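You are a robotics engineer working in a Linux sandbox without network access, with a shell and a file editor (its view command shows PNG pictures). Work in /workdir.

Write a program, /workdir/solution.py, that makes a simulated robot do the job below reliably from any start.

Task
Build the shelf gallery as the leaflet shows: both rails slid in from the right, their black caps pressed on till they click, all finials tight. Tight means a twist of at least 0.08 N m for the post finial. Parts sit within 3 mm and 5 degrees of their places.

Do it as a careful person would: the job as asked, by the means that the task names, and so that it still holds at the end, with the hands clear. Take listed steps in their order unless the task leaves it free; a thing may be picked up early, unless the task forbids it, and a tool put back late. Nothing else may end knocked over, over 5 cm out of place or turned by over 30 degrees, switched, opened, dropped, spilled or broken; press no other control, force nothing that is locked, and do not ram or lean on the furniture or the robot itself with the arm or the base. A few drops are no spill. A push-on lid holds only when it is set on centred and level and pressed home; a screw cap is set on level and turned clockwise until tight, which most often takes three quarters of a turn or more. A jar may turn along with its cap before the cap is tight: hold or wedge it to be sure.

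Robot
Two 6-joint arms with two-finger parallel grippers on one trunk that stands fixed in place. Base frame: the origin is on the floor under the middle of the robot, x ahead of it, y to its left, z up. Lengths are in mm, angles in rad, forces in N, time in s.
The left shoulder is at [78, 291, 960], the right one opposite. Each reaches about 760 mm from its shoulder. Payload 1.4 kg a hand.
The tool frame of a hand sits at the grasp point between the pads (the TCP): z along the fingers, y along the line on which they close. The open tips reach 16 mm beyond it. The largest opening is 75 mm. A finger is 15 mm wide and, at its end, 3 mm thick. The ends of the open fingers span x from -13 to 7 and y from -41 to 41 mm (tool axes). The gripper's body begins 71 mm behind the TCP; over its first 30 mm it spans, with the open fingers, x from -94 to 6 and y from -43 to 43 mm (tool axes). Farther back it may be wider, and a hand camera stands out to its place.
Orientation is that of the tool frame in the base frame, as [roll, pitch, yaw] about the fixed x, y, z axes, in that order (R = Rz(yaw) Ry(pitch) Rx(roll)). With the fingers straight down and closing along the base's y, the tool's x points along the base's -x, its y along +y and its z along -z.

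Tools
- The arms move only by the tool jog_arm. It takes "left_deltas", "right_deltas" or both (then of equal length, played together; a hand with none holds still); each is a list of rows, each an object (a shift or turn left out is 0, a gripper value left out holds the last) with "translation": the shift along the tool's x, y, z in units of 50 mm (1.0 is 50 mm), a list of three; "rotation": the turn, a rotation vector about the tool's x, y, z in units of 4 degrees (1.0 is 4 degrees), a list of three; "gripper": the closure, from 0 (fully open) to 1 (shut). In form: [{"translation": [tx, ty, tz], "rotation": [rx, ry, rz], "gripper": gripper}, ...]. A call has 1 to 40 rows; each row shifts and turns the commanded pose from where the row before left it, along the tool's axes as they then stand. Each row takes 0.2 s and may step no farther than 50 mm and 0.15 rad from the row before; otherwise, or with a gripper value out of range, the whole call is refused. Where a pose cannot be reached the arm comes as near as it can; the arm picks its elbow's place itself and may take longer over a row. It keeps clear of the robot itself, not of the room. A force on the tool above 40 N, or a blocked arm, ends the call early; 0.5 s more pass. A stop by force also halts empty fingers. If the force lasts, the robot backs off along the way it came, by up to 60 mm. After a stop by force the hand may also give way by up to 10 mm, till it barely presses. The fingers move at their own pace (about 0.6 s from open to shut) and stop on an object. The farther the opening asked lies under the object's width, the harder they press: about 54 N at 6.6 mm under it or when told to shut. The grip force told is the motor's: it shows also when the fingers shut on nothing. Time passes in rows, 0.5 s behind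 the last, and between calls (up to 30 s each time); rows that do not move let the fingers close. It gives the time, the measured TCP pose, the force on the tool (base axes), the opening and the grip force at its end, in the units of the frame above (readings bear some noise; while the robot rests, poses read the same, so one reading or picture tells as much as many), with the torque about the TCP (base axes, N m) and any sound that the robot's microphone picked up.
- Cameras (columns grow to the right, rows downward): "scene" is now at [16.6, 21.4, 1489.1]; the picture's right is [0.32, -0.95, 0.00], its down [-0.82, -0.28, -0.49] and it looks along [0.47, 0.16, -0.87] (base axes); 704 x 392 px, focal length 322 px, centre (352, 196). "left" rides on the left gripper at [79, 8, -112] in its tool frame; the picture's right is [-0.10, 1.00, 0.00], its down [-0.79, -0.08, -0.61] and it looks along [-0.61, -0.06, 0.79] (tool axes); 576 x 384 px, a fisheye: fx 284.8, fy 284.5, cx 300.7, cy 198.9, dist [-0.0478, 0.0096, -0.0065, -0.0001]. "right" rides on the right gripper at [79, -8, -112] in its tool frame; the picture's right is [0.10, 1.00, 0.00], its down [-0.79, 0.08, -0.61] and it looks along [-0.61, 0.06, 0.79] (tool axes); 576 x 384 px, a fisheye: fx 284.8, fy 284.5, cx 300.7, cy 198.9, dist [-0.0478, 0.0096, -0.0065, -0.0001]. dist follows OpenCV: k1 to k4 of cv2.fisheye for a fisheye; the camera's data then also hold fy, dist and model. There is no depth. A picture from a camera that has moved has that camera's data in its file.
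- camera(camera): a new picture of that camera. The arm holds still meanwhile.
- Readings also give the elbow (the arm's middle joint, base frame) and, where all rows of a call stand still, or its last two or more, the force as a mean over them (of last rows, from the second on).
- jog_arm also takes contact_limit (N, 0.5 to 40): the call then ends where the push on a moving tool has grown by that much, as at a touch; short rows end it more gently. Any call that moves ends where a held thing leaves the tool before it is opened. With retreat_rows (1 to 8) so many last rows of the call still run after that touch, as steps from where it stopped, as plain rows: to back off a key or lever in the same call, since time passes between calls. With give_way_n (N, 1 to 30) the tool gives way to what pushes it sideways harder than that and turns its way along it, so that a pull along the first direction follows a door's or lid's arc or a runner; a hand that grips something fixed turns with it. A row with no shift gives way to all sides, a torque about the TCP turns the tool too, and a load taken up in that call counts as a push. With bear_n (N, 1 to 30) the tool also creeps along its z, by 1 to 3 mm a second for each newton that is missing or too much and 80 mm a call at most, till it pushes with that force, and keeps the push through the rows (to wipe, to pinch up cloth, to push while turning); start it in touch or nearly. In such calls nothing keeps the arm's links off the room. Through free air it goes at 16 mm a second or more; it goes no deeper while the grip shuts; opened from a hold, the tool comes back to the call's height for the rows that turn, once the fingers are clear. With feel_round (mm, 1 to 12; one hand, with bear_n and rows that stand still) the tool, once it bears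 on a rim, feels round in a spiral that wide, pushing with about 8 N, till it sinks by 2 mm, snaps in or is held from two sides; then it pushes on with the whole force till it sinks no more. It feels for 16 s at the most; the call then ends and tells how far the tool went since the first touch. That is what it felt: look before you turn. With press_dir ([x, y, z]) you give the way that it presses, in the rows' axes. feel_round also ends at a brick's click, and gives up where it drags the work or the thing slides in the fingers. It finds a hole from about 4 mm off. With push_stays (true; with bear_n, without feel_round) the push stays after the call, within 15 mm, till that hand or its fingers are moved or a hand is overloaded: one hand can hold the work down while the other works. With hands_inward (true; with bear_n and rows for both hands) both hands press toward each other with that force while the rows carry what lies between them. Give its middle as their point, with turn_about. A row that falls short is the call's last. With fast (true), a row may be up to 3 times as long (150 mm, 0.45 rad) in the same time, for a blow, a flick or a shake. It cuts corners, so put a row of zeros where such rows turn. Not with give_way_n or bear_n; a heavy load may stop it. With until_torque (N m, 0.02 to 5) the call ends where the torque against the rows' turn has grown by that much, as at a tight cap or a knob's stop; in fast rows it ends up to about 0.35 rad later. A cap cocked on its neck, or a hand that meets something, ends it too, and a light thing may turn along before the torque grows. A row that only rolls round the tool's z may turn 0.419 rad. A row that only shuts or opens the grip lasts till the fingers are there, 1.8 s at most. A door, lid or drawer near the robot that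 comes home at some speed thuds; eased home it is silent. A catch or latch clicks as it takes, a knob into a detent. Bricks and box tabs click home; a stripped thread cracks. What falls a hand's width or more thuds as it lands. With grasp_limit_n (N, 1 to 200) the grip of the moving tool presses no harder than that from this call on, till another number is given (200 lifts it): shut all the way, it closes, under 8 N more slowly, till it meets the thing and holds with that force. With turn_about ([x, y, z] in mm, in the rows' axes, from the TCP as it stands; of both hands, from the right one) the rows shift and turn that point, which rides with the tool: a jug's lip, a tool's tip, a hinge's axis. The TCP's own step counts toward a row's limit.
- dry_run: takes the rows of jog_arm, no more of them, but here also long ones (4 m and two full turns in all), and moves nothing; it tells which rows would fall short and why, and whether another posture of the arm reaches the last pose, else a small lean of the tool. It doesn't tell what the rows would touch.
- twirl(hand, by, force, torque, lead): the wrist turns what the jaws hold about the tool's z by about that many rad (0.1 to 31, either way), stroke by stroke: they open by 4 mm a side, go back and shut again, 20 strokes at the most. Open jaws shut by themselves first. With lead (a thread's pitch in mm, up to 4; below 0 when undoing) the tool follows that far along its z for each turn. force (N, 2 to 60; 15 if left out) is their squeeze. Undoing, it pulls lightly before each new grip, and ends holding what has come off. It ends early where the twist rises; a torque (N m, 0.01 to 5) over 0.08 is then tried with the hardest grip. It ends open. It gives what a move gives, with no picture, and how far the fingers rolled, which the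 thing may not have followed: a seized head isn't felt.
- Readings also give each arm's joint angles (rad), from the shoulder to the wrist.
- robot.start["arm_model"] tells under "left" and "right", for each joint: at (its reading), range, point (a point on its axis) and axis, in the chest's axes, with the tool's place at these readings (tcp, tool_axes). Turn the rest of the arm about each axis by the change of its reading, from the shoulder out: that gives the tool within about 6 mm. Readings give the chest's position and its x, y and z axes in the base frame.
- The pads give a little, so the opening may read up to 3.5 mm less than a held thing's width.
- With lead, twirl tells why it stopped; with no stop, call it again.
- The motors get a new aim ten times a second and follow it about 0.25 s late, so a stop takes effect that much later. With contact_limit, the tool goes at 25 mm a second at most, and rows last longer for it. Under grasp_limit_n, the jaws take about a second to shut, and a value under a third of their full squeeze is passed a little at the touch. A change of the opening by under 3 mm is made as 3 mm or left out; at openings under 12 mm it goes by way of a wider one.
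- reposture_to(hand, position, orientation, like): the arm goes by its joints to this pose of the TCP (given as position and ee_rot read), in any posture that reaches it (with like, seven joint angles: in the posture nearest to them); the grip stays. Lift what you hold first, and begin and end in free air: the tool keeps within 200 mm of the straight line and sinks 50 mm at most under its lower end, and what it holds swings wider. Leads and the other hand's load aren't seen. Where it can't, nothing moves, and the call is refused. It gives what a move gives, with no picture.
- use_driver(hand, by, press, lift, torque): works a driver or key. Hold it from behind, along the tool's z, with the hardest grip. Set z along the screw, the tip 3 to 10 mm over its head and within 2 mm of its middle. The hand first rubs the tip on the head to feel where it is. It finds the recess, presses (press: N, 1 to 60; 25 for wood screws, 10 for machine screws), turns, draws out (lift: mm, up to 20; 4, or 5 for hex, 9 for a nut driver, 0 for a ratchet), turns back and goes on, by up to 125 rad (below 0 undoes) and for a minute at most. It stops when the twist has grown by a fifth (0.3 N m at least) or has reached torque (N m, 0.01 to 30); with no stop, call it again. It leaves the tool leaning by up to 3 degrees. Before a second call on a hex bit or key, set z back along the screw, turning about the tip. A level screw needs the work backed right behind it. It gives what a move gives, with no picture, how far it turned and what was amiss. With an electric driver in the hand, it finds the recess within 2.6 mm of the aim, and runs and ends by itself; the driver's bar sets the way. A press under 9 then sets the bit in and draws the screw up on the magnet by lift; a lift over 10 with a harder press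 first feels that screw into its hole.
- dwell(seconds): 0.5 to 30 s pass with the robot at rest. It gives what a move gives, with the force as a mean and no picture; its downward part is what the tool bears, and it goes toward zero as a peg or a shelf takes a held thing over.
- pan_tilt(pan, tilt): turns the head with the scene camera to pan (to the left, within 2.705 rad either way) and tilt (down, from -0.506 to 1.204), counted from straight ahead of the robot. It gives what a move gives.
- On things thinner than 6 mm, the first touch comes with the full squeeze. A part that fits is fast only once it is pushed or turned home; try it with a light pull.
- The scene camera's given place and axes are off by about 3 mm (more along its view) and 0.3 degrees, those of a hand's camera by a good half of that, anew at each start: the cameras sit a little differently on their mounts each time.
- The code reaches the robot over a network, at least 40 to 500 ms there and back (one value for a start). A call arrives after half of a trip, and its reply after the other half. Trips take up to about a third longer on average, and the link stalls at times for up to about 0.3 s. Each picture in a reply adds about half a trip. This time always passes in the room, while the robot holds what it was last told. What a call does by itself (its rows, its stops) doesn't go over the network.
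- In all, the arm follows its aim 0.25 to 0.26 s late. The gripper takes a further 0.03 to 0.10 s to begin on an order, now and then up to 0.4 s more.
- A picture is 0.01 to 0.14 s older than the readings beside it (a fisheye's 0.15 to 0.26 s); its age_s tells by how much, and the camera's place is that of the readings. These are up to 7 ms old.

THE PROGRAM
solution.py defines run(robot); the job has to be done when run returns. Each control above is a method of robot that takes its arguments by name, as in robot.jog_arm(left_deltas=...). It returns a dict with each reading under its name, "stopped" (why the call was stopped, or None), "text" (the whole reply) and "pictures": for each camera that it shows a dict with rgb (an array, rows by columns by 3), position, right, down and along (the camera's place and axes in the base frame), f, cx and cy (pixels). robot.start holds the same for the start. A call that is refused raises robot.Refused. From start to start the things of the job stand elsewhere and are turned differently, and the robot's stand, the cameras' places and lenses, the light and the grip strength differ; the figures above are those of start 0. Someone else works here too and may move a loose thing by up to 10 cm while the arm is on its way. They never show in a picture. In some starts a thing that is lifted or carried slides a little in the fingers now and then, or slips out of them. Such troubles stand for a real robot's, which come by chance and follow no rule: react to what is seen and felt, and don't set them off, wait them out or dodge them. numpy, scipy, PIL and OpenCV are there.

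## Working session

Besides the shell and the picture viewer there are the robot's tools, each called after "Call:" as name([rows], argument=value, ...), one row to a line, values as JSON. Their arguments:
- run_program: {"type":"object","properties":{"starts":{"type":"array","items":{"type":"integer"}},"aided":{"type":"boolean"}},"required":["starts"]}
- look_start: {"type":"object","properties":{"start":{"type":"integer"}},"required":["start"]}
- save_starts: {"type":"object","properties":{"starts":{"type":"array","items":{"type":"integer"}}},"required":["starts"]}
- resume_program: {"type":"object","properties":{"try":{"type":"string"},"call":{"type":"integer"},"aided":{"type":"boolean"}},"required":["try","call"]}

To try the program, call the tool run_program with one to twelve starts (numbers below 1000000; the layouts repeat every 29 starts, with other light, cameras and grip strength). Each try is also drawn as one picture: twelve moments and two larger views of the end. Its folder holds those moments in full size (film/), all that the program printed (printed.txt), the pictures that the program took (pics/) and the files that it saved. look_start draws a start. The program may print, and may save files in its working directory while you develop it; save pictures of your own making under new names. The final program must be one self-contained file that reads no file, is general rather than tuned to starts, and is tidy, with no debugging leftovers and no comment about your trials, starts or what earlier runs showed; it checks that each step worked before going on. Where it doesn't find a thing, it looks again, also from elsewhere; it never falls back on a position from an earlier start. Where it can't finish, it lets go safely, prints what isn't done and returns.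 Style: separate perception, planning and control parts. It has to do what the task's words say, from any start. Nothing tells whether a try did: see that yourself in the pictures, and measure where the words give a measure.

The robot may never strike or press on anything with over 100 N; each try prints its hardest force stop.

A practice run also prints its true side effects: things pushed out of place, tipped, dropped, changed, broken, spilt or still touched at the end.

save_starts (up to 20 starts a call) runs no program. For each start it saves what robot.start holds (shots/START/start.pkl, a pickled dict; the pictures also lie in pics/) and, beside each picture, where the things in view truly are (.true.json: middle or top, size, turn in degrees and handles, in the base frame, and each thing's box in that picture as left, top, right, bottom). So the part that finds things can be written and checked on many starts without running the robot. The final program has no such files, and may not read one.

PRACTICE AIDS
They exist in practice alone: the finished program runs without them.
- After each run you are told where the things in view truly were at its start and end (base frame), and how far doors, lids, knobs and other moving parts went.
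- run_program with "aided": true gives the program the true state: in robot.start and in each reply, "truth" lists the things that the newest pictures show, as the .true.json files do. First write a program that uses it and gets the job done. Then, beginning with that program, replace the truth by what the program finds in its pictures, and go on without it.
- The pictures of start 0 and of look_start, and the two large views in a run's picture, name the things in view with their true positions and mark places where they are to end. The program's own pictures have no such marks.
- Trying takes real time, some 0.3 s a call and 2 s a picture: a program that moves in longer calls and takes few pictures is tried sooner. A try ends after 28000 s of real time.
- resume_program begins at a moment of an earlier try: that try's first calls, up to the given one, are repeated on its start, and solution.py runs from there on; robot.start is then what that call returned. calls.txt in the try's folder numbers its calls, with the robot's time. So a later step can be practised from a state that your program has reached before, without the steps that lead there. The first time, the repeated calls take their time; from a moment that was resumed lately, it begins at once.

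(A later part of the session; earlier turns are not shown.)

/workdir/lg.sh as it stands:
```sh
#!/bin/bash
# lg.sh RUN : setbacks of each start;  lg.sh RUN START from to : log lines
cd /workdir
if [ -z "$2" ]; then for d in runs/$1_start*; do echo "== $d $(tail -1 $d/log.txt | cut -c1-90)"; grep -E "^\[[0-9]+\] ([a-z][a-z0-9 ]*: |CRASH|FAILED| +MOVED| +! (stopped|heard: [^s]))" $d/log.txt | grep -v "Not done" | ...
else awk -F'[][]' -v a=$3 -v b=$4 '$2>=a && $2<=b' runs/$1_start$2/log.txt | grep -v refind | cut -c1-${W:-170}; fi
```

Call:
run_program(starts=[1035,1033,1028,1036,1038,1039,1042], aided=true)

```text
start 1035: the program ran to its end; ended at 3261 s after 1778 calls; force stops 0; side effects: gal rail1 was dropped, not set down; gal finial4 was dropped, not set down; gal finial3 was dropped, not set down; picture: runs/068_start1035/film.png
truly, at the start (base frame, mm): oak shelf board middle [552.0, 139.0, 742.0], turned -88.0 degrees; gallery post middle [466.0, 606.0, 740.0], turned 139.0 degrees; gallery post middle [306.0, 254.0, 778.0], turned -78.0 degrees; gallery post middle [417.0, 496.0, 740.0], turned 98.0 degrees; gallery post middle [428.0, 331.0, 778.0], turned 165.0 degrees; gallery post middle [675.0, 343.0, 778.0], turned 74.0 degrees; gallery rail middle [329.0, 29.0, 750.0], turned 175.0 degrees; gallery rail middle [378.0, 25.0, 750.0], turned 175.0 degrees; post finial middle [490.0, -133.0, 740.0], turned 115.0 degrees; post finial middle [539.0, -180.0, 740.0], turned 63.0 degrees; post finial middle [513.0, -327.0, 740.0], turned 134.0 degrees; post finial middle [646.0, -165.0, 740.0], turned -11.0 degrees; post finial middle [718.0, -252.0, 740.0], turned -98.0 degrees; rail end cap middle [359.0, 440.0, 746.0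], turned -179.0 degrees; rail end cap middle [409.0, 441.0, 746.0], turned -179.0 degrees; end cap rest middle [385.0, 440.0, 735.0], turned -89.0 degrees
truly, at the end (base frame, mm): oak shelf board middle [552.0, 139.0, 742.0], turned -88.0 degrees; gallery post middle [501.0, 298.0, 785.0], turned -88.0 degrees; gallery post middle [511.0, 57.0, 785.0], turned -88.0 degrees; gallery post middle [504.0, 217.0, 785.0], turned 92.0 degrees; gallery post middle [513.0, -22.0, 785.0], turned 92.0 degrees; gallery post middle [507.0, 137.0, 785.0], turned 92.0 degrees; gallery rail middle [507.0, 142.0, 775.0], turned -178.0 degrees; gallery rail middle [507.0, 142.0, 807.0], turned -178.0 degrees; post finial middle [511.0, 57.0, 846.0], turned -105.0 degrees; post finial middle [507.0, 137.0, 846.0], turned -142.0 degrees; post finial middle [513.0, -22.0, 846.0], turned -74.0 degrees; post finial middle [501.0, 298.0, 846.0], turned -91.0 degrees; post finial middle [504.0, 217.0, 846.0], turned -167.0 degrees; rail end cap middle [500.0, 321.0, 775.0], turned -178.0 degrees; rail end cap middle [501.0, 321.0, 807.0], turned 178.0 degrees; end cap rest middle [390.0, 433.0, 735.0], turned -89.0 degrees
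[1778] The shelf gallery is built.

start 1033: the program ran to its end; ended at 2815 s after 1575 calls; force stops 1, the hardest at 40 N; side effects: none; picture: runs/068_start1033/film.png
truly, at the start (base frame, mm): oak shelf board middle [499.0, 145.0, 742.0], turned 89.0 degrees; gallery post middle [567.0, 558.0, 778.0], turned 151.0 degrees; gallery post middle [638.0, 216.0, 778.0], turned 136.0 degrees; gallery post middle [573.0, 412.0, 778.0], turned 40.0 degrees; gallery post middle [319.0, 228.0, 778.0], turned 67.0 degrees; gallery post middle [323.0, 466.0, 778.0], turned 49.0 degrees; gallery rail middle [317.0, -47.0, 750.0], turned 171.0 degrees; gallery rail middle [366.0, -55.0, 750.0], turned 171.0 degrees; post finial middle [630.0, -83.0, 740.0], turned -20.0 degrees; post finial middle [402.0, -312.0, 740.0], turned 131.0 degrees; post finial middle [499.0, -347.0, 740.0], turned -25.0 degrees; post finial middle [693.0, -148.0, 740.0], turned -125.0 degrees; post finial middle [579.0, -138.0, 740.0], turned 165.0 degrees; rail end cap middle [330.0, 320.0, 746.0], turned -161.0 degrees; rail end cap middle [377.0, 336.0, 746.0], turned -161.0 degrees; post holder middle [500.0, 455.0, 742.0], turned -90.0 degrees
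truly, at the end (base frame, mm): oak shelf board middle [499.0, 145.0, 742.0], turned 89.0 degrees; gallery post middle [545.0, 224.0, 785.0], turned 89.0 degrees; gallery post middle [544.0, 144.0, 785.0], turned 89.0 degrees; gallery post middle [540.0, -16.0, 785.0], turned 88.0 degrees; gallery post middle [542.0, 64.0, 785.0], turned 89.0 degrees; gallery post middle [548.0, 303.0, 785.0], turned 89.0 degrees; gallery rail middle [543.0, 138.0, 807.0], turned 179.0 degrees; gallery rail middle [544.0, 138.0, 775.0], turned -1.0 degrees; post finial middle [544.0, 144.0, 846.0], turned 130.0 degrees; post finial middle [548.0, 303.0, 846.0], turned -143.0 degrees; post finial middle [540.0, -16.0, 846.0], turned 168.0 degrees; post finial middle [545.0, 224.0, 846.0], turned 152.0 degrees; post finial middle [542.0, 64.0, 846.0], turned 81.0 degrees; rail end cap middle [539.0, -40.0, 807.0], turned -1.0 degrees; rail end cap middle [540.0, -40.0, 775.0], turned -1.0 degrees; end cap rest middle [327.0, 328.0, 735.0], turned -67.0 degrees
[1575] The shelf gallery is built.

start 1028: the program ran to its end; ended at 3367 s after 1832 calls; force stops 0; side effects: none; picture: runs/068_start1028/film.png
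truly, at the start (base frame, mm): oak shelf board middle [566.0, 155.0, 742.0], turned -91.0 degrees; gallery post middle [561.0, 391.0, 778.0], turned -138.0 degrees; gallery post middle [378.0, 481.0, 778.0], turned -99.0 degrees; gallery post middle [382.0, 273.0, 778.0], turned 94.0 degrees; gallery post middle [456.0, 245.0, 778.0], turned -112.0 degrees; gallery post middle [692.0, 243.0, 778.0], turned -36.0 degrees; gallery rail middle [343.0, 46.0, 750.0], turned -180.0 degrees; gallery rail middle [393.0, 47.0, 750.0], turned -180.0 degrees; post finial middle [683.0, -116.0, 740.0], turned 176.0 degrees; post finial middle [424.0, -212.0, 740.0], turned 57.0 degrees; post finial middle [520.0, -366.0, 740.0], turned 129.0 degrees; post finial middle [684.0, -179.0, 740.0], turned -23.0 degrees; post finial middle [768.0, -297.0, 740.0], turned -98.0 degrees; rail end cap middle [399.0, 335.0, 746.0], turned -170.0 degrees; rail end cap middle [448.0, 344.0, 746.0], turned -170.0 degrees; end cap rest middle [425.0, 340.0, 735.0], turned -80.0 degrees
truly, at the end (base frame, mm): oak shelf board middle [566.0, 156.0, 742.0], turned -91.0 degrees; gallery post middle [523.0, 316.0, 785.0], turned -91.0 degrees; gallery post middle [522.0, 236.0, 785.0], turned 90.0 degrees; gallery post middle [521.0, 156.0, 785.0], turned 89.0 degrees; gallery post middle [519.0, -3.0, 785.0], turned -91.0 degrees; gallery post middle [520.0, 76.0, 785.0], turned -91.0 degrees; gallery rail middle [521.0, 161.0, 775.0], turned 179.0 degrees; gallery rail middle [521.0, 162.0, 807.0], turned 179.0 degrees; post finial middle [521.0, 156.0, 846.0], turned -110.0 degrees; post finial middle [522.0, 236.0, 846.0], turned 48.0 degrees; post finial middle [519.0, -3.0, 846.0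], turned -151.0 degrees; post finial middle [523.0, 316.0, 846.0], turned 142.0 degrees; post finial middle [520.0, 76.0, 846.0], turned -145.0 degrees; rail end cap middle [523.0, 340.0, 775.0], turned 179.0 degrees; rail end cap middle [524.0, 341.0, 807.0], turned 179.0 degrees; end cap rest middle [430.0, 346.0, 735.0], turned -85.0 degrees
[1832] The shelf gallery is built.

start 1036: the program ran to its end; ended at 1159 s after 760 calls; force stops 1, the hardest at 40 N; side effects: none; picture: runs/068_start1036/film.png
truly, at the start (base frame, mm): oak shelf board middle [570.0, 117.0, 742.0], turned -84.0 degrees; gallery post middle [445.0, 237.0, 778.0], turned -136.0 degrees; gallery post middle [597.0, 430.0, 778.0], turned 33.0 degrees; gallery post middle [362.0, 224.0, 778.0], turned -114.0 degrees; gallery post middle [378.0, 411.0, 778.0], turned -10.0 degrees; gallery post middle [305.0, 193.0, 778.0], turned 160.0 degrees; gallery rail middle [342.0, -37.0, 750.0], turned 179.0 degrees; gallery rail middle [392.0, -38.0, 750.0], turned 179.0 degrees; post finial middle [454.0, -69.0, 740.0], turned -93.0 degrees; post finial middle [455.0, -234.0, 740.0], turned 20.0 degrees; post finial middle [562.0, -127.0, 740.0], turned 57.0 degrees; post finial middle [623.0, -203.0, 740.0], turned 70.0 degrees; post finial middle [469.0, -169.0, 740.0], turned -178.0 degrees; rail end cap middle [388.0, 297.0, 746.0], turned -158.0 degrees; rail end cap middle [434.0, 315.0, 746.0], turned -158.0 degrees; end cap rest middle [412.0, 307.0, 735.0], turned -68.0 degrees
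truly, at the end (base frame, mm): oak shelf board middle [570.0, 116.0, 742.0], turned -85.0 degrees; gallery post middle [525.0, 111.0, 785.0], turned 96.0 degrees; gallery post middle [546.0, 163.0, 764.0], turned 81.0 degrees; gallery post middle [532.0, 32.0, 785.0], turned -84.0 degrees; gallery post middle [522.0, 167.0, 764.0], turned 81.0 degrees; gallery post middle [541.0, -48.0, 785.0], turned 96.0 degrees; gallery rail middle [342.0, -37.0, 750.0], turned 179.0 degrees; gallery rail middle [392.0, -38.0, 750.0], turned 179.0 degrees; post finial middle [454.0, -69.0, 740.0], turned -93.0 degrees; post finial middle [455.0, -234.0, 740.0], turned 20.0 degrees; post finial middle [562.0, -127.0, 740.0], turned 57.0 degrees; post finial middle [623.0, -203.0, 740.0], turned 70.0 degrees; post finial middle [469.0, -169.0, 740.0], turned -178.0 degrees; rail end cap middle [388.0, 297.0, 746.0], turned -158.0 degrees; rail end cap middle [434.0, 315.0, 746.0], turned -158.0 degrees; end cap rest middle [412.0, 307.0, 735.0], turned -68.0 degrees
[760] Not done: post 2, post 1, lower rail, cap of the lower rail, upper rail, cap of the upper rail, finial 5, finial 4, finial 3, finial 2, finial 1

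start 1038: the program ran to its end; ended at 2934 s after 1680 calls; force stops 0; side effects: gal finial1 was dropped, not set down; gal rail1 was dropped, not set down; gal post4 was dropped, not set down; gal finial0 was dropped, not set down; picture: runs/068_start1038/film.png
truly, at the start (base frame, mm): oak shelf board middle [663.0, 77.0, 742.0], turned -106.0 degrees; gallery post middle [556.0, 334.0, 784.0], turned -133.0 degrees; gallery post middle [813.0, 432.0, 778.0], turned 46.0 degrees; gallery post middle [439.0, 289.0, 778.0], turned 1.0 degrees; gallery post middle [576.0, 545.0, 778.0], turned 38.0 degrees; gallery post middle [477.0, 431.0, 778.0], turned -82.0 degrees; gallery rail middle [426.0, 33.0, 750.0], turned 166.0 degrees; gallery rail middle [474.0, 21.0, 750.0], turned 166.0 degrees; post finial middle [450.0, -222.0, 740.0], turned 44.0 degrees; post finial middle [522.0, -204.0, 740.0], turned -84.0 degrees; post finial middle [501.0, -286.0, 740.0], turned -71.0 degrees; post finial middle [570.0, -270.0, 740.0], turned 7.0 degrees; post finial middle [581.0, -359.0, 740.0], turned -63.0 degrees; rail end cap middle [400.0, 347.0, 746.0], turned -154.0 degrees; rail end cap middle [445.0, 369.0, 746.0], turned -154.0 degrees; end cap rest middle [423.0, 358.0, 735.0], turned -64.0 degrees
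truly, at the end (base frame, mm): oak shelf board middle [661.0, 79.0, 742.0], turned -105.0 degrees; gallery post middle [576.0, -64.0, 785.0], turned 75.0 degrees; gallery post middle [617.0, 90.0, 785.0], turned 75.0 degrees; gallery post middle [639.0, 168.0, 785.0], turned 75.0 degrees; gallery post middle [597.0, 13.0, 785.0], turned 75.0 degrees; gallery post middle [659.0, 245.0, 785.0], turned -105.0 degrees; gallery rail middle [619.0, 95.0, 775.0], turned 165.0 degrees; gallery rail middle [618.0, 94.0, 807.0], turned -15.0 degrees; post finial middle [659.0, 245.0, 846.0], turned 176.0 degrees; post finial middle [639.0, 168.0, 846.0], turned -105.0 degrees; post finial middle [597.0, 13.0, 846.0], turned -35.0 degrees; post finial middle [617.0, 90.0, 846.0], turned 172.0 degrees; post finial middle [576.0, -64.0, 846.0], turned 114.0 degrees; rail end cap middle [665.0, 267.0, 807.0], turned 165.0 degrees; rail end cap middle [665.0, 267.0, 775.0], turned 165.0 degrees; end cap rest middle [425.0, 359.0, 735.0], turned -64.0 degrees
[1680] The shelf gallery is built.

start 1039: the program ran to its end; ended at 2500 s after 1442 calls; force stops 0; side effects: none; picture: runs/068_start1039/film.png
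truly, at the start (base frame, mm): oak shelf board middle [482.0, 73.0, 742.0], turned -100.0 degrees; gallery post middle [463.0, 334.0, 778.0], turned -15.0 degrees; gallery post middle [305.0, 228.0, 778.0], turned 134.0 degrees; gallery post middle [602.0, 369.0, 778.0], turned -26.0 degrees; gallery post middle [416.0, 317.0, 778.0], turned -166.0 degrees; gallery post middle [571.0, 557.0, 778.0], turned 173.0 degrees; gallery rail middle [274.0, -61.0, 750.0], turned 177.0 degrees; gallery rail middle [324.0, -64.0, 750.0], turned 177.0 degrees; post finial middle [504.0, -205.0, 740.0], turned -148.0 degrees; post finial middle [350.0, -295.0, 740.0], turned -58.0 degrees; post finial middle [600.0, -396.0, 740.0], turned -106.0 degrees; post finial middle [577.0, -258.0, 740.0], turned -85.0 degrees; post finial middle [666.0, -278.0, 740.0], turned -149.0 degrees; rail end cap middle [270.0, 372.0, 746.0], turned -158.0 degrees; rail end cap middle [316.0, 391.0, 746.0], turned -158.0 degrees; end cap rest middle [294.0, 382.0, 735.0], turned -68.0 degrees
truly, at the end (base frame, mm): oak shelf board middle [482.0, 73.0, 742.0], turned -100.0 degrees; gallery post middle [465.0, 238.0, 785.0], turned 80.0 degrees; gallery post middle [410.0, -77.0, 785.0], turned -100.0 degrees; gallery post middle [438.0, 81.0, 785.0], turned -100.0 degrees; gallery post middle [424.0, 2.0, 785.0], turned -100.0 degrees; gallery post middle [451.0, 159.0, 785.0], turned 80.0 degrees; gallery rail middle [439.0, 86.0, 807.0], turned 170.0 degrees; gallery rail middle [439.0, 86.0, 775.0], turned 170.0 degrees; post finial middle [465.0, 238.0, 846.0], turned 45.0 degrees; post finial middle [410.0, -77.0, 846.0], turned -161.0 degrees; post finial middle [451.0, 159.0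, 846.0], turned 92.0 degrees; post finial middle [424.0, 2.0, 846.0], turned 143.0 degrees; post finial middle [438.0, 81.0, 846.0], turned 143.0 degrees; rail end cap middle [470.0, 262.0, 775.0], turned 170.0 degrees; rail end cap middle [470.0, 262.0, 807.0], turned 170.0 degrees; end cap rest middle [295.0, 381.0, 735.0], turned -67.0 degrees
[1442] The shelf gallery is built.

start 1042: the program ran to its end; ended at 3149 s after 1726 calls; force stops 0; side effects: none; picture: runs/068_start1042/film.png
truly, at the start (base frame, mm): oak shelf board middle [470.0, 150.0, 742.0], turned -90.0 degrees; gallery post middle [254.0, 548.0, 778.0], turned -153.0 degrees; gallery post middle [354.0, 579.0, 778.0], turned -107.0 degrees; gallery post middle [540.0, 419.0, 778.0], turned 9.0 degrees; gallery post middle [335.0, 222.0, 778.0], turned 175.0 degrees; gallery post middle [426.0, 397.0, 778.0], turned -100.0 degrees; gallery rail middle [266.0, 12.0, 750.0], turned 175.0 degrees; gallery rail middle [316.0, 7.0, 750.0], turned 175.0 degrees; post finial middle [504.0, -98.0, 740.0], turned -90.0 degrees; post finial middle [529.0, -228.0, 740.0], turned 109.0 degrees; post finial middle [451.0, -314.0, 740.0], turned 143.0 degrees; post finial middle [539.0, -156.0, 740.0], turned -172.0 degrees; post finial middle [583.0, -297.0, 740.0], turned -3.0 degrees; rail end cap middle [290.0, 476.0, 746.0], turned 142.0 degrees; rail end cap middle [330.0, 445.0, 746.0], turned 142.0 degrees; rail rest middle [292.0, 6.0, 740.0], turned -95.0 degrees
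truly, at the end (base frame, mm): oak shelf board middle [470.0, 150.0, 742.0], turned -90.0 degrees; gallery post middle [424.0, 150.0, 785.0], turned 90.0 degrees; gallery post middle [425.0, 230.0, 785.0], turned -90.0 degrees; gallery post middle [425.0, 71.0, 785.0], turned -90.0 degrees; gallery post middle [425.0, -9.0, 785.0], turned 90.0 degrees; gallery post middle [424.0, 310.0, 785.0], turned 90.0 degrees; gallery rail middle [425.0, 156.0, 807.0], turned 180.0 degrees; gallery rail middle [424.0, 156.0, 775.0], turned 180.0 degrees; post finial middle [425.0, -9.0, 846.0], turned 152.0 degrees; post finial middle [425.0, 71.0, 846.0], turned -161.0 degrees; post finial middle [424.0, 150.0, 846.0], turned -163.0 degrees; post finial middle [425.0, 230.0, 846.0], turned 101.0 degrees; post finial middle [424.0, 310.0, 846.0], turned -10.0 degrees; rail end cap middle [425.0, 335.0, 807.0], turned 180.0 degrees; rail end cap middle [424.0, 335.0, 775.0], turned 180.0 degrees; end cap rest middle [308.0, 459.0, 735.0], turned -127.0 degrees
[1726] The shelf gallery is built.
```

```bash
cd /workdir; sed -i 's/CRASH|FAILED|/CRASH|FAILED|DROP|/; s/(stopped|heard: \[^s\])/(stopped|the .* leant)/' lg.sh; for s in 1036 1033; do echo "== $s"; grep -E "^\[[0-9]+\] ([a-z][a-z0-9 ]*: |CRASH|FAILED|DROP| +leaning| +MOVED| +! (stopped|the))" runs/068_start$s/log.txt | grep -v "slipped out of" | cut -c1-120 | head -32; done
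```

```text
== 1036
[112] DROP post left row 8 at [422.2 342.1 902.5] gap 0.0
[240] DROP post left row 33 at [513.1 191.2 840.7] gap 0.0
[349] post 2: the post did not go into its socket
[439]    ! stopped in row 1 (left hand): the force on the tool passed its limit at 40 N (the readings are from after the
[441] post 2: stopped in row 1 (left hand): the force on the tool passed its limit at 40 N (the readings are from after 
[519] post 2: no way to bring a post to its place
[597] post 2: no way to bring a post to its place
[675] post 2: no way to bring a post to its place
[753] post 2: no way to bring a post to its place
[753] FAILED post 2 t=1122 TRUE [ 25.    1.6 -20.6] yaw -14 tilt 93 board [570.0, 116.0]
== 1033
[49] DROP post left row 16 at [453.2 351.6 862.7] gap 0.0
[209] DROP post left row 2 at [547.5 549.2 807.6] gap 15.9
[209] post 3: half dropped
[223]    MOVED post 24.3 [ -0.5   0.1 -24.2  -2.4   0.7  -0.4]
[232] post 3: the post did not go into its socket
[359]    MOVED post 6.8 [ 2.2  6.3  0.5 -0.1 -0.1 -0. ]
[432]    MOVED rail 6.6 [-1.9  1.1 -6.5  0.1  0.6  0. ]
[550]    MOVED cap 6.4 [-4.8  4.2  0.8 -0.   0.   0.2]
[553] cap of the lower rail: a pose lay out of reach
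[574] DROP cap right row 30 at [ 438.9 -230.7  914.7] gap 0.0
[965]    ! stopped in row 1 (right hand): the force on the tool passed its limit at 40 N (the readings are from after th
[967] finial 3: stopped in row 1 (right hand): the force on the tool passed its limit at 40 N (the readings are from aft
[1024] finial 3: the finial is not in the hand as thought
[1033] DROP finial right row 2 at [537.2 138.9 855. ] gap 19.6
[1036] DROP finial right row 5 at [540.  141.7 897.9] gap 0.0
[1041] DROP finial right row 21 at [313.  119.5 837.8] gap 0.0
[1298] finial 5: no loose finial is to be seen
[1398] finial 5: a finial had to be drawn nearer first
```

```bash
cd /workdir && for s in 1035 1028 1038 1039 1042; do echo "== $s"; grep -E "^\[[0-9]+\] ([a-z][a-z0-9 ]*: |CRASH|FAILED|DROP| +leaning| +MOVED| +! (stopped|the))" runs/068_start$s/log.txt | grep -v "slipped out of" | sed -E 's/ row [0-9]+//; s/ gap [0-9.]+$//' | cut -c1-90 | tr '\n' '|' | cut -c1-1300; echo; done
```

```text
== 1035
[50] DROP finial right at [ 708.1 -248.7  756.4]|[352] DROP post left at [473.3 434.  872.4]|[522] DROP post left at [384.7 328.9 824.5]|[645]    MOVED post 16.5 [ -0.1  -1.4 -16.4  -1.4  -0.    0.1]|[672] DROP rail right at [420.5 -35.1 872.5]|[851] DROP cap left at [424.6 411.8 803.8]|[1085]    MOVED cap 10.3 [-0.6 -5.5 -8.7  0.2  0.1  0. ]|[1150] DROP finial right at [520.7 -22.6 992.3]|[1316] finial 3: no clear way for the right arm|[1319] finial 3: the finial can't be brought to its place as it is held|[1543] DROP finial right at [395.7 -98.4 953.7]|[1637]    ! stopped in (left hand): the held thing left the tool; the commanded pose is no|

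== 1028
[40] gathering: the finial is not where it was|[132] DROP finial right at [ 669.9 -273.7  826. ]|[224] DROP finial right at [ 509.6 -264.5  779.1]|[315] DROP post left at [544.6 140.2 855.6]|[406] DROP post left at [510.3 309.9 872.9]|[607]    MOVED post 6.7 [ 2.7  6.2 -0.3  0.  -0.2 -0.1]|[655]    ! stopped in (left hand): the held thing left the tool; the commanded pose is now|[801] DROP rail right at [ 512.3 -231.1  796. ]|[1126] DROP cap left at [465.1 352.5 778.2]|[1216]    ! stopped in (left hand): the held thing left the tool; the commanded pose is no|[1308] DROP cap left at [374.1 234.1 877.1]|[1446] DROP finial right at [528.9 -23.5 976.3]|

== 1038
[143] DROP post left at [595.4 352.9 914. ]|[257] post 2: the post is not where it was|[420] DROP post left at [400.1 264.8 828. ]|[613] DROP rail right at [ 515.  -293.5  852.1]|[750] lower rail: the board is not where it was|[1123] DROP finial left at [ 410.2 -130.   874.9]|[1281] DROP finial right at [630.2 146.3 887.7]|[1543] finial 5: a finial had to be drawn nearer first|

== 1039
[144] DROP post left at [417.6 -65.5 835.6]|[234] DROP post left at [296.4 229.6 803. ]|[234] post 5: half dropped|[534] DROP rail right at [320.8 -71.8 808.4]|[958] DROP finial right at [ 482.9 -186.5  881.3]|[1160] DROP finial right at [ 645.3 -167.9  857.1]|

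== 1042
[48] DROP post left at [415.7  -0.9 830.9]|[48] post 5: half dropped|[62]    MOVED post 24.6 [  4.3  11.7 -21.2  -0.6  -2.5  -0.1]|[70] post 5: the post did not go into its socket|[79] DROP post left at [ 396.7 -123.2  808.4]|[304] post 3: the post did not go into its socket|[390] post 1: a post had to be drawn nearer first|[514] DROP rail right at [303.8   7.8 793.5]|[695] DROP cap left at [314.3 452.9 811.3]|[806] DROP cap left at [433.2 383.7 777.6]|[1147] DROP finial right at [ 520.7 -222.1  756.3]|[1373] DROP finial right at [ 480.9 -315.5  786.8]|[1467] DROP finial left at [387.   97.8 956.9]|[1570]    MOVED finial 7.0 [ 0.4  0.1 -6.7 -0.8  5.   0.1]|[1634]    MOVED finial 10.2 [-0.7  9.8  2.  -0.7 -0.  -0.1]|[1652]    MOVED finial 6.2 [-6.3 -0.2 -2.   0.2  1.6 -0.2]|
```

```bash
cd /workdir; wc -l src/*.py; ls runs | tail -20
```

```text
   243 src/arm.py
   189 src/bench.py
   142 src/calib.py
    31 src/cam.py
   221 src/edges.py
   312 src/fitting.py
   288 src/grasp.py
   214 src/handle.py
   111 src/job.py
   193 src/kin.py
    86 src/parts.py
   242 src/room.py
   468 src/scene.py
   144 src/solid.py
  2884 total
063_start155
063_start157
063_start199
064_start158
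064_start160
064_start161
064_start162
064_start163
064_start164
064_start165
065_start158
066_start158
067_start129
068_start1028
068_start1033
068_start1035
068_start1036
068_start1038
068_start1039
068_start1042
```

```bash
cd /workdir; cat src/handle.py
```

```text
# ----------------------------------------------------------------------------
# Control: taking, carrying and setting down parts
# ----------------------------------------------------------------------------
class Handler(Bench):
    """Brings parts into the hand that can fit them."""

    def on_table(self, thing):
        return Freedom(thing, (4, 4, 1.2), (0.6, 0.6, min(8.0, 200 / thing.shape.radius)))

    def in_hand(self, thing, lone_view):
        """The hand's own camera can hardly tell how far off the part is."""
        turn, arm = (0.8, 2.5, 0.8) if thing.kind in (POST, RAIL) else (2, 5, 2), thing.parent
        sight = arm.pose @ pose(rot_y(math.atan2(-arm.model.mount[0, 3], -arm.model.mount[2, 3])))
        return Freedom(thing, (2.5, 0.8, 0.8 if lone_view else 2.5), turn, sight)

    def sight_lying(self, view, thing):
        """A survey of a part that is about to be taken."""
        way = np.zeros(3) if thing.seat is None else self.board.pose[:3, :3] @ thing.seat.way
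        shifts = [d * way for d in (-8, 8) if way.any()] + list(ring(10, 0, 6))
        return search([view], self.things, thing, [shifted(thing.pose, s) for s in shifts], lambda: [self.on_table(thing)])

    def sight_held(self, views, arm, board_freedom):
        """A survey of the board and of the part in the hand, which may have slid or swung between the fingers."""
        slides = [pose(p=p[[0, 2, 1]]) for p in np.vstack([ring(7, 0, 6), ring(14, 0, 10)])]
        swings = [pose(rot_y(math.radians(a))) for a in (6, -6, 12, -12)]
        starts = [arm.pose @ T @ arm.held.local for T in slides + swings]
        return search(views, self.things, arm.held, starts, lambda: [board_freedom, self.in_hand(arm.held, len(views) == 1)])

    def take(self, thing, arm, grasp, width, slack=4.5):
        """Grips a part with the tool at `grasp` in its frame; the fingers have to stop within `slack` of `width`."""
        gap = width + FINGER_ROOM
        self.travel(arm, plan_standoff(self.room(arm, alone=True), thing.pose @ grasp, gap), gap)
        survey = self.sight_lying(self.look(arm), thing)
        if not (survey.confirms(thing, LIKELY) or survey.confirms(thing, 0.3) and survey.filling(thing) > 0.75):
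            raise Astray("the %s is not where it was" % thing.kind.name)
        survey.commit()
        if survey.mend_spin(thing) or thing.kind in (CAP, FINIAL) and thing.seat is None and restance(survey, self.things, thing):
            raise Setback("the %s lies otherwise than thought" % thing.kind.name)
        shorter = thing.pose @ grasp @ np.array([pose(p=-back * UP) for back in np.arange(0, 3.1, 0.5)])
        T = shorter[(joint_margin(arm.model.rough_joints(shorter)) > 0.005).argmax()]
        arm.settle(shifted(T, -min(pose_gap(T, arm.pose)[0], 30) * T[:3, 2]), 2.0, 2)
        for rise in (0, 1.5, 3, 4.5):
            arm.settle(shifted(T, rise * UP), 1.2, 4, pace=0.25)
            arm.grip()
            print('   grip', d6(T, arm.pose), 'gap', arm.gap)  # DEV
            if arm.gap < width + 1.5:
                break
            arm.open(gap)
        if not width - slack < arm.gap < width + 1.5:
            self.let_go(arm, gap)
            raise Astray("the fingers missed the %s" % thing.kind.name)
        unaligned = untwist(inverse(arm.pose) @ thing.pose @ grasp) * vec(1, 0, 1, 0, 1, 0)
        way = UP if thing.seat is None else self.board.pose[:3, :3] @ thing.seat.way
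        thing.parent, thing.local, thing.seat, arm.held = arm, twist(unaligned) @ inverse(grasp), None, thing
        arm.move(shifted(T, 25 * way), 0.25)

    def let_go(self, arm, gap, out=None):
        """Opens the fingers without load on them and draws them back; a part is left so far `out` of its seat."""
        arm.relax()
        thing, arm.held = arm.held, None
        if thing is not None:
            self.place(thing, out)
        arm.open(gap)
        arm.move(plan_standoff(self.room(arm), arm.pose, gap), 0.25)

    def set_down(self, arm, targets, stance, costs=0.0):
        """Sets the part in the hand down in the handiest of some poses."""
        thing, gap = arm.held, arm.gap + FINGER_ROOM
        tools = targets @ inverse(thing.local)
        costs = costs + rate_tools(self.room(arm, alone=True), with_approach(tools), gap, 0.0)
        if not np.isfinite(costs.min()):
            raise Setback("no way to set the %s down" % thing.kind.name)
        T, target = tools[costs.argmin()], targets[costs.argmin()]
        self.travel(arm, shifted(T, 25 * UP))
        arm.settle(shifted(T, 5 * UP), 1.5, 3, pace=0.25)
        arm.press(Push(shifted(T, -UP), -1.5 * UP, apply(target, thing.shape.middle)), pace=0.15)
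        self.let_go(arm, gap)
        thing.pose, thing.stance = shifted(target, (thing.pose - target)[:3, 3] * vec(1, 1, 0)), stance

    def rest(self, arm, T, stance):
        """Sets the part in the hand down at T, turned about its own axis as suits the arm."""
        self.set_down(arm, T @ np.array([pose(rot_z(a)) for a in GRASPS[arm.held.kind].spins]), stance)

    def room_when_built(self, arm):
        built = [Thing(seat.kind, self.board.pose @ seat.pose) for seat in POST_SEATS + RAIL_SEATS + FINIAL_SEATS]
        return Room(arm.model, built + [t for t in self.things if t.kind.top is not None], self.clutter)

    def within_reach(self, thing):
        return any(rate_grasps(self.room_when_built(arm), GRASPS[thing.kind], [thing.pose]).min() < 6
                   for arm in self.arms.values())

    def haul(self, thing):
        """Catches hold of a part as it lies and draws it nearer. Returns whether there is a way to."""
        plans = [(*plan_catch(self.room(arm, [thing], alone=True), thing), arm) for arm in self.arms.values()]
        cost, T, arm = min(plans, key=lambda plan: plan[0])
        others, grasp = [t for t in self.things if t is not thing], inverse(thing.pose) @ T
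        targets, costs = haul_targets(thing, T, arm.side, *free_spots(others, self.clutter, self.area))
        costs += rate_tools(self.room_when_built(arm), [targets @ grasp], CATCH_WIDTH, 0.0)
        if not np.isfinite(cost + costs.min()):
            return False
        self.take(thing, arm, grasp, CATCH_WIDTH, CATCH_WIDTH - 8)
        self.set_down(arm, targets, thing.stance, costs)
        return True

    def rake(self, thing):
        """Sweeps a part that no hand reaches nearer with a loose rail, and puts that back. Returns whether there is a way to."""
        plans = [(*plan_rake(self.room(arm, [rail, thing], alone=True), rail, thing, self.area), rail, arm)
                 for rail in self.things if rail.kind is RAIL and rail.parent is None for arm in self.arms.values()]
        if not any(np.isfinite(plan[0]) for plan in plans):
            return False
        _, grasp, stroke, rail, arm = min(plans, key=lambda plan: plan[0])
        was, stance = rail.pose, rail.stance
        self.take(rail, arm, grasp, RAIL_WIDTH)
        tools = stroke @ inverse(rail.local)
        self.make_way(arm, tools)
        self.travel(arm, shifted(tools[0], 45 * UP))
        arm.settle(shifted(tools[0], 8 * UP), 2.0, 2, pace=0.25)
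        arm.press(*[Push(shifted(T, -5 * UP)) for T in tools], Push(shifted(tools[-1], 45 * UP)), pace=0.15)
        self.set_down(arm, was[None], stance)
        return True

    def plan(self, thing, goal_costs):
        rooms = {side: self.room(arm, [thing], alone=True) for side, arm in self.arms.items()}
        return plan_hop(rooms, thing, goal_costs, lambda: resting_places(thing, self.things, self.clutter, self.area))

    def seated(self, seat):
        return next((t for t in self.things if t.seat is seat and t.parent is self.board), None)

    def fetch(self, seat, rate, sides=tuple(ARM_BASE)):
        """Passes a part on till the arm on one of the sides holds it in a way that suits the seat; returns that arm.

        `rate(room)` gives the costs of the grasps at the seat for the room's arm."""
        for arm in self.arms.values():
            if arm.held is not None:
                return arm
        parts = [self.seated(seat)] if self.seated(seat) else [t for t in self.things if t.kind is seat.kind and t.parent is None]
        if not parts:
            raise Astray("no loose %s is to be seen" % seat.kind.name)
        goal_costs = {side: rate(self.room(self.arms[side], parts[:1] * bool(parts[0].seat), alone=True)) for side in sides}
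        for _ in range(4):
            hops = [(hop, part) for part in parts for hop in [self.plan(part, goal_costs)] if hop is not None]
            if not hops:
                break
            hop, part = min(hops, key=lambda entry: entry[0].cost)
            arm = self.arms[hop.side]
            self.take(part, arm, hop.grasp, hop.width)
            if hop.target is None:
                return arm
            self.rest(arm, hop.target, hop.stance)
            parts = [part]
        if any(self.haul(part) or self.rake(part) for part in parts if part.kind in CATCH_POINTS and part.parent is None):
            raise Astray("a %s had to be drawn nearer first" % seat.kind.name)
        raise Astray("no way to bring a %s to its place" % seat.kind.name)

    def best_spin(self, arm, seat, spins, outs, force=np.zeros(3)):
        """Of like turns of the held part about its axis, the one that suits the arm best while it goes into the seat."""
        stages = [self.board.pose @ np.array([seat.at(out, a) for a in spins]) @ inverse(arm.held.local) for out in outs]
        cost = rate_tools(self.room(arm, alone=True), with_approach(stages[0]) + stages[1:], arm.gap + 10, 0.0)
        if not np.isfinite(cost.min()):
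            raise Setback("the %s can't be brought to its place as it is held" % arm.held.kind.name)
        usable = np.isfinite(cost)
        cost[usable] += rate_giving(arm.model, stages[0][usable], (self.board.pose @ seat.pose)[:3, 3], force)
        return spins[cost.argmin()]

    @contextlib.contextmanager
    def entering(self, arm, seat):
        """While the held part goes into a seat. After a setback it is drawn out again, or left there if it sticks."""
        part, begun, way = arm.held, arm.pose, self.board.pose[:3, :3] @ seat.way
        part.seat = seat

        def depth():
            return (begun - arm.pose)[:3, 3] @ way

        try:
            yield
        except Setback:
            if arm.held is part and not arm.empty():
                arm.relax()
                if arm.draw(shifted(arm.pose, way * (depth() + 10))) or depth() < 8:
                    part.seat = None
                else:
                    self.let_go(arm, arm.gap + FINGER_ROOM, max(seat.out(inverse(self.board.pose) @ part.pose), 0))
            raise

    def gauge(self, arm, points, axis=None, enough=1.0):
        """The board's pose as this arm finds it near some points. A part that it holds is measured too,
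        with the help of the other hand's camera, for going in along `axis`."""
        held, focus, views = arm.held, points.mean(0), []
        if held is not None:
            eye = (arm.pose @ arm.model.mount)[:3, 3]
            bodies = [(t.shape, t.pose) for t in self.things] + arm.bodies()[:2]
            known = insight(eye, focus) * max(share_seen(eye, points, bodies), 0.3) * self.look(arm).shows(points).mean()
            views = self.watch(arm.partner, points, [held], known, axis, enough)
        views.insert(0, self.look(arm))
        for _ in range(4):
            freedom = board_about(self.board, focus)
            survey = self.sight_held(views, arm, freedom) if held else Survey(views, [freedom], self.things, (12, 6, 3.5, 2.5))
            frame = survey.pose_of(self.board)
            change = untwist(inverse(self.board.pose) @ frame) * vec(1, 1, 0, 0, 0, 1)
            moved = np.linalg.norm(change[:2]) > 5 or abs(change[5]) > 0.01
            self.board.pose = self.board.pose @ twist(change * (1 if moved else 0.4))
            if not moved:
                break
        if not survey.confirms(self.board, 0.55):
            raise Astray("the board is not where it was")
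        if held is not None:
            if not survey.confirms(held, 0.42):
                raise Setback("the %s is not in the hand as thought" % held.kind.name)
            held.pose = survey.pose_of(held)
            if survey.mend_spin(held):
                raise Setback("the post is held with its holes the wrong way")
        return frame
```

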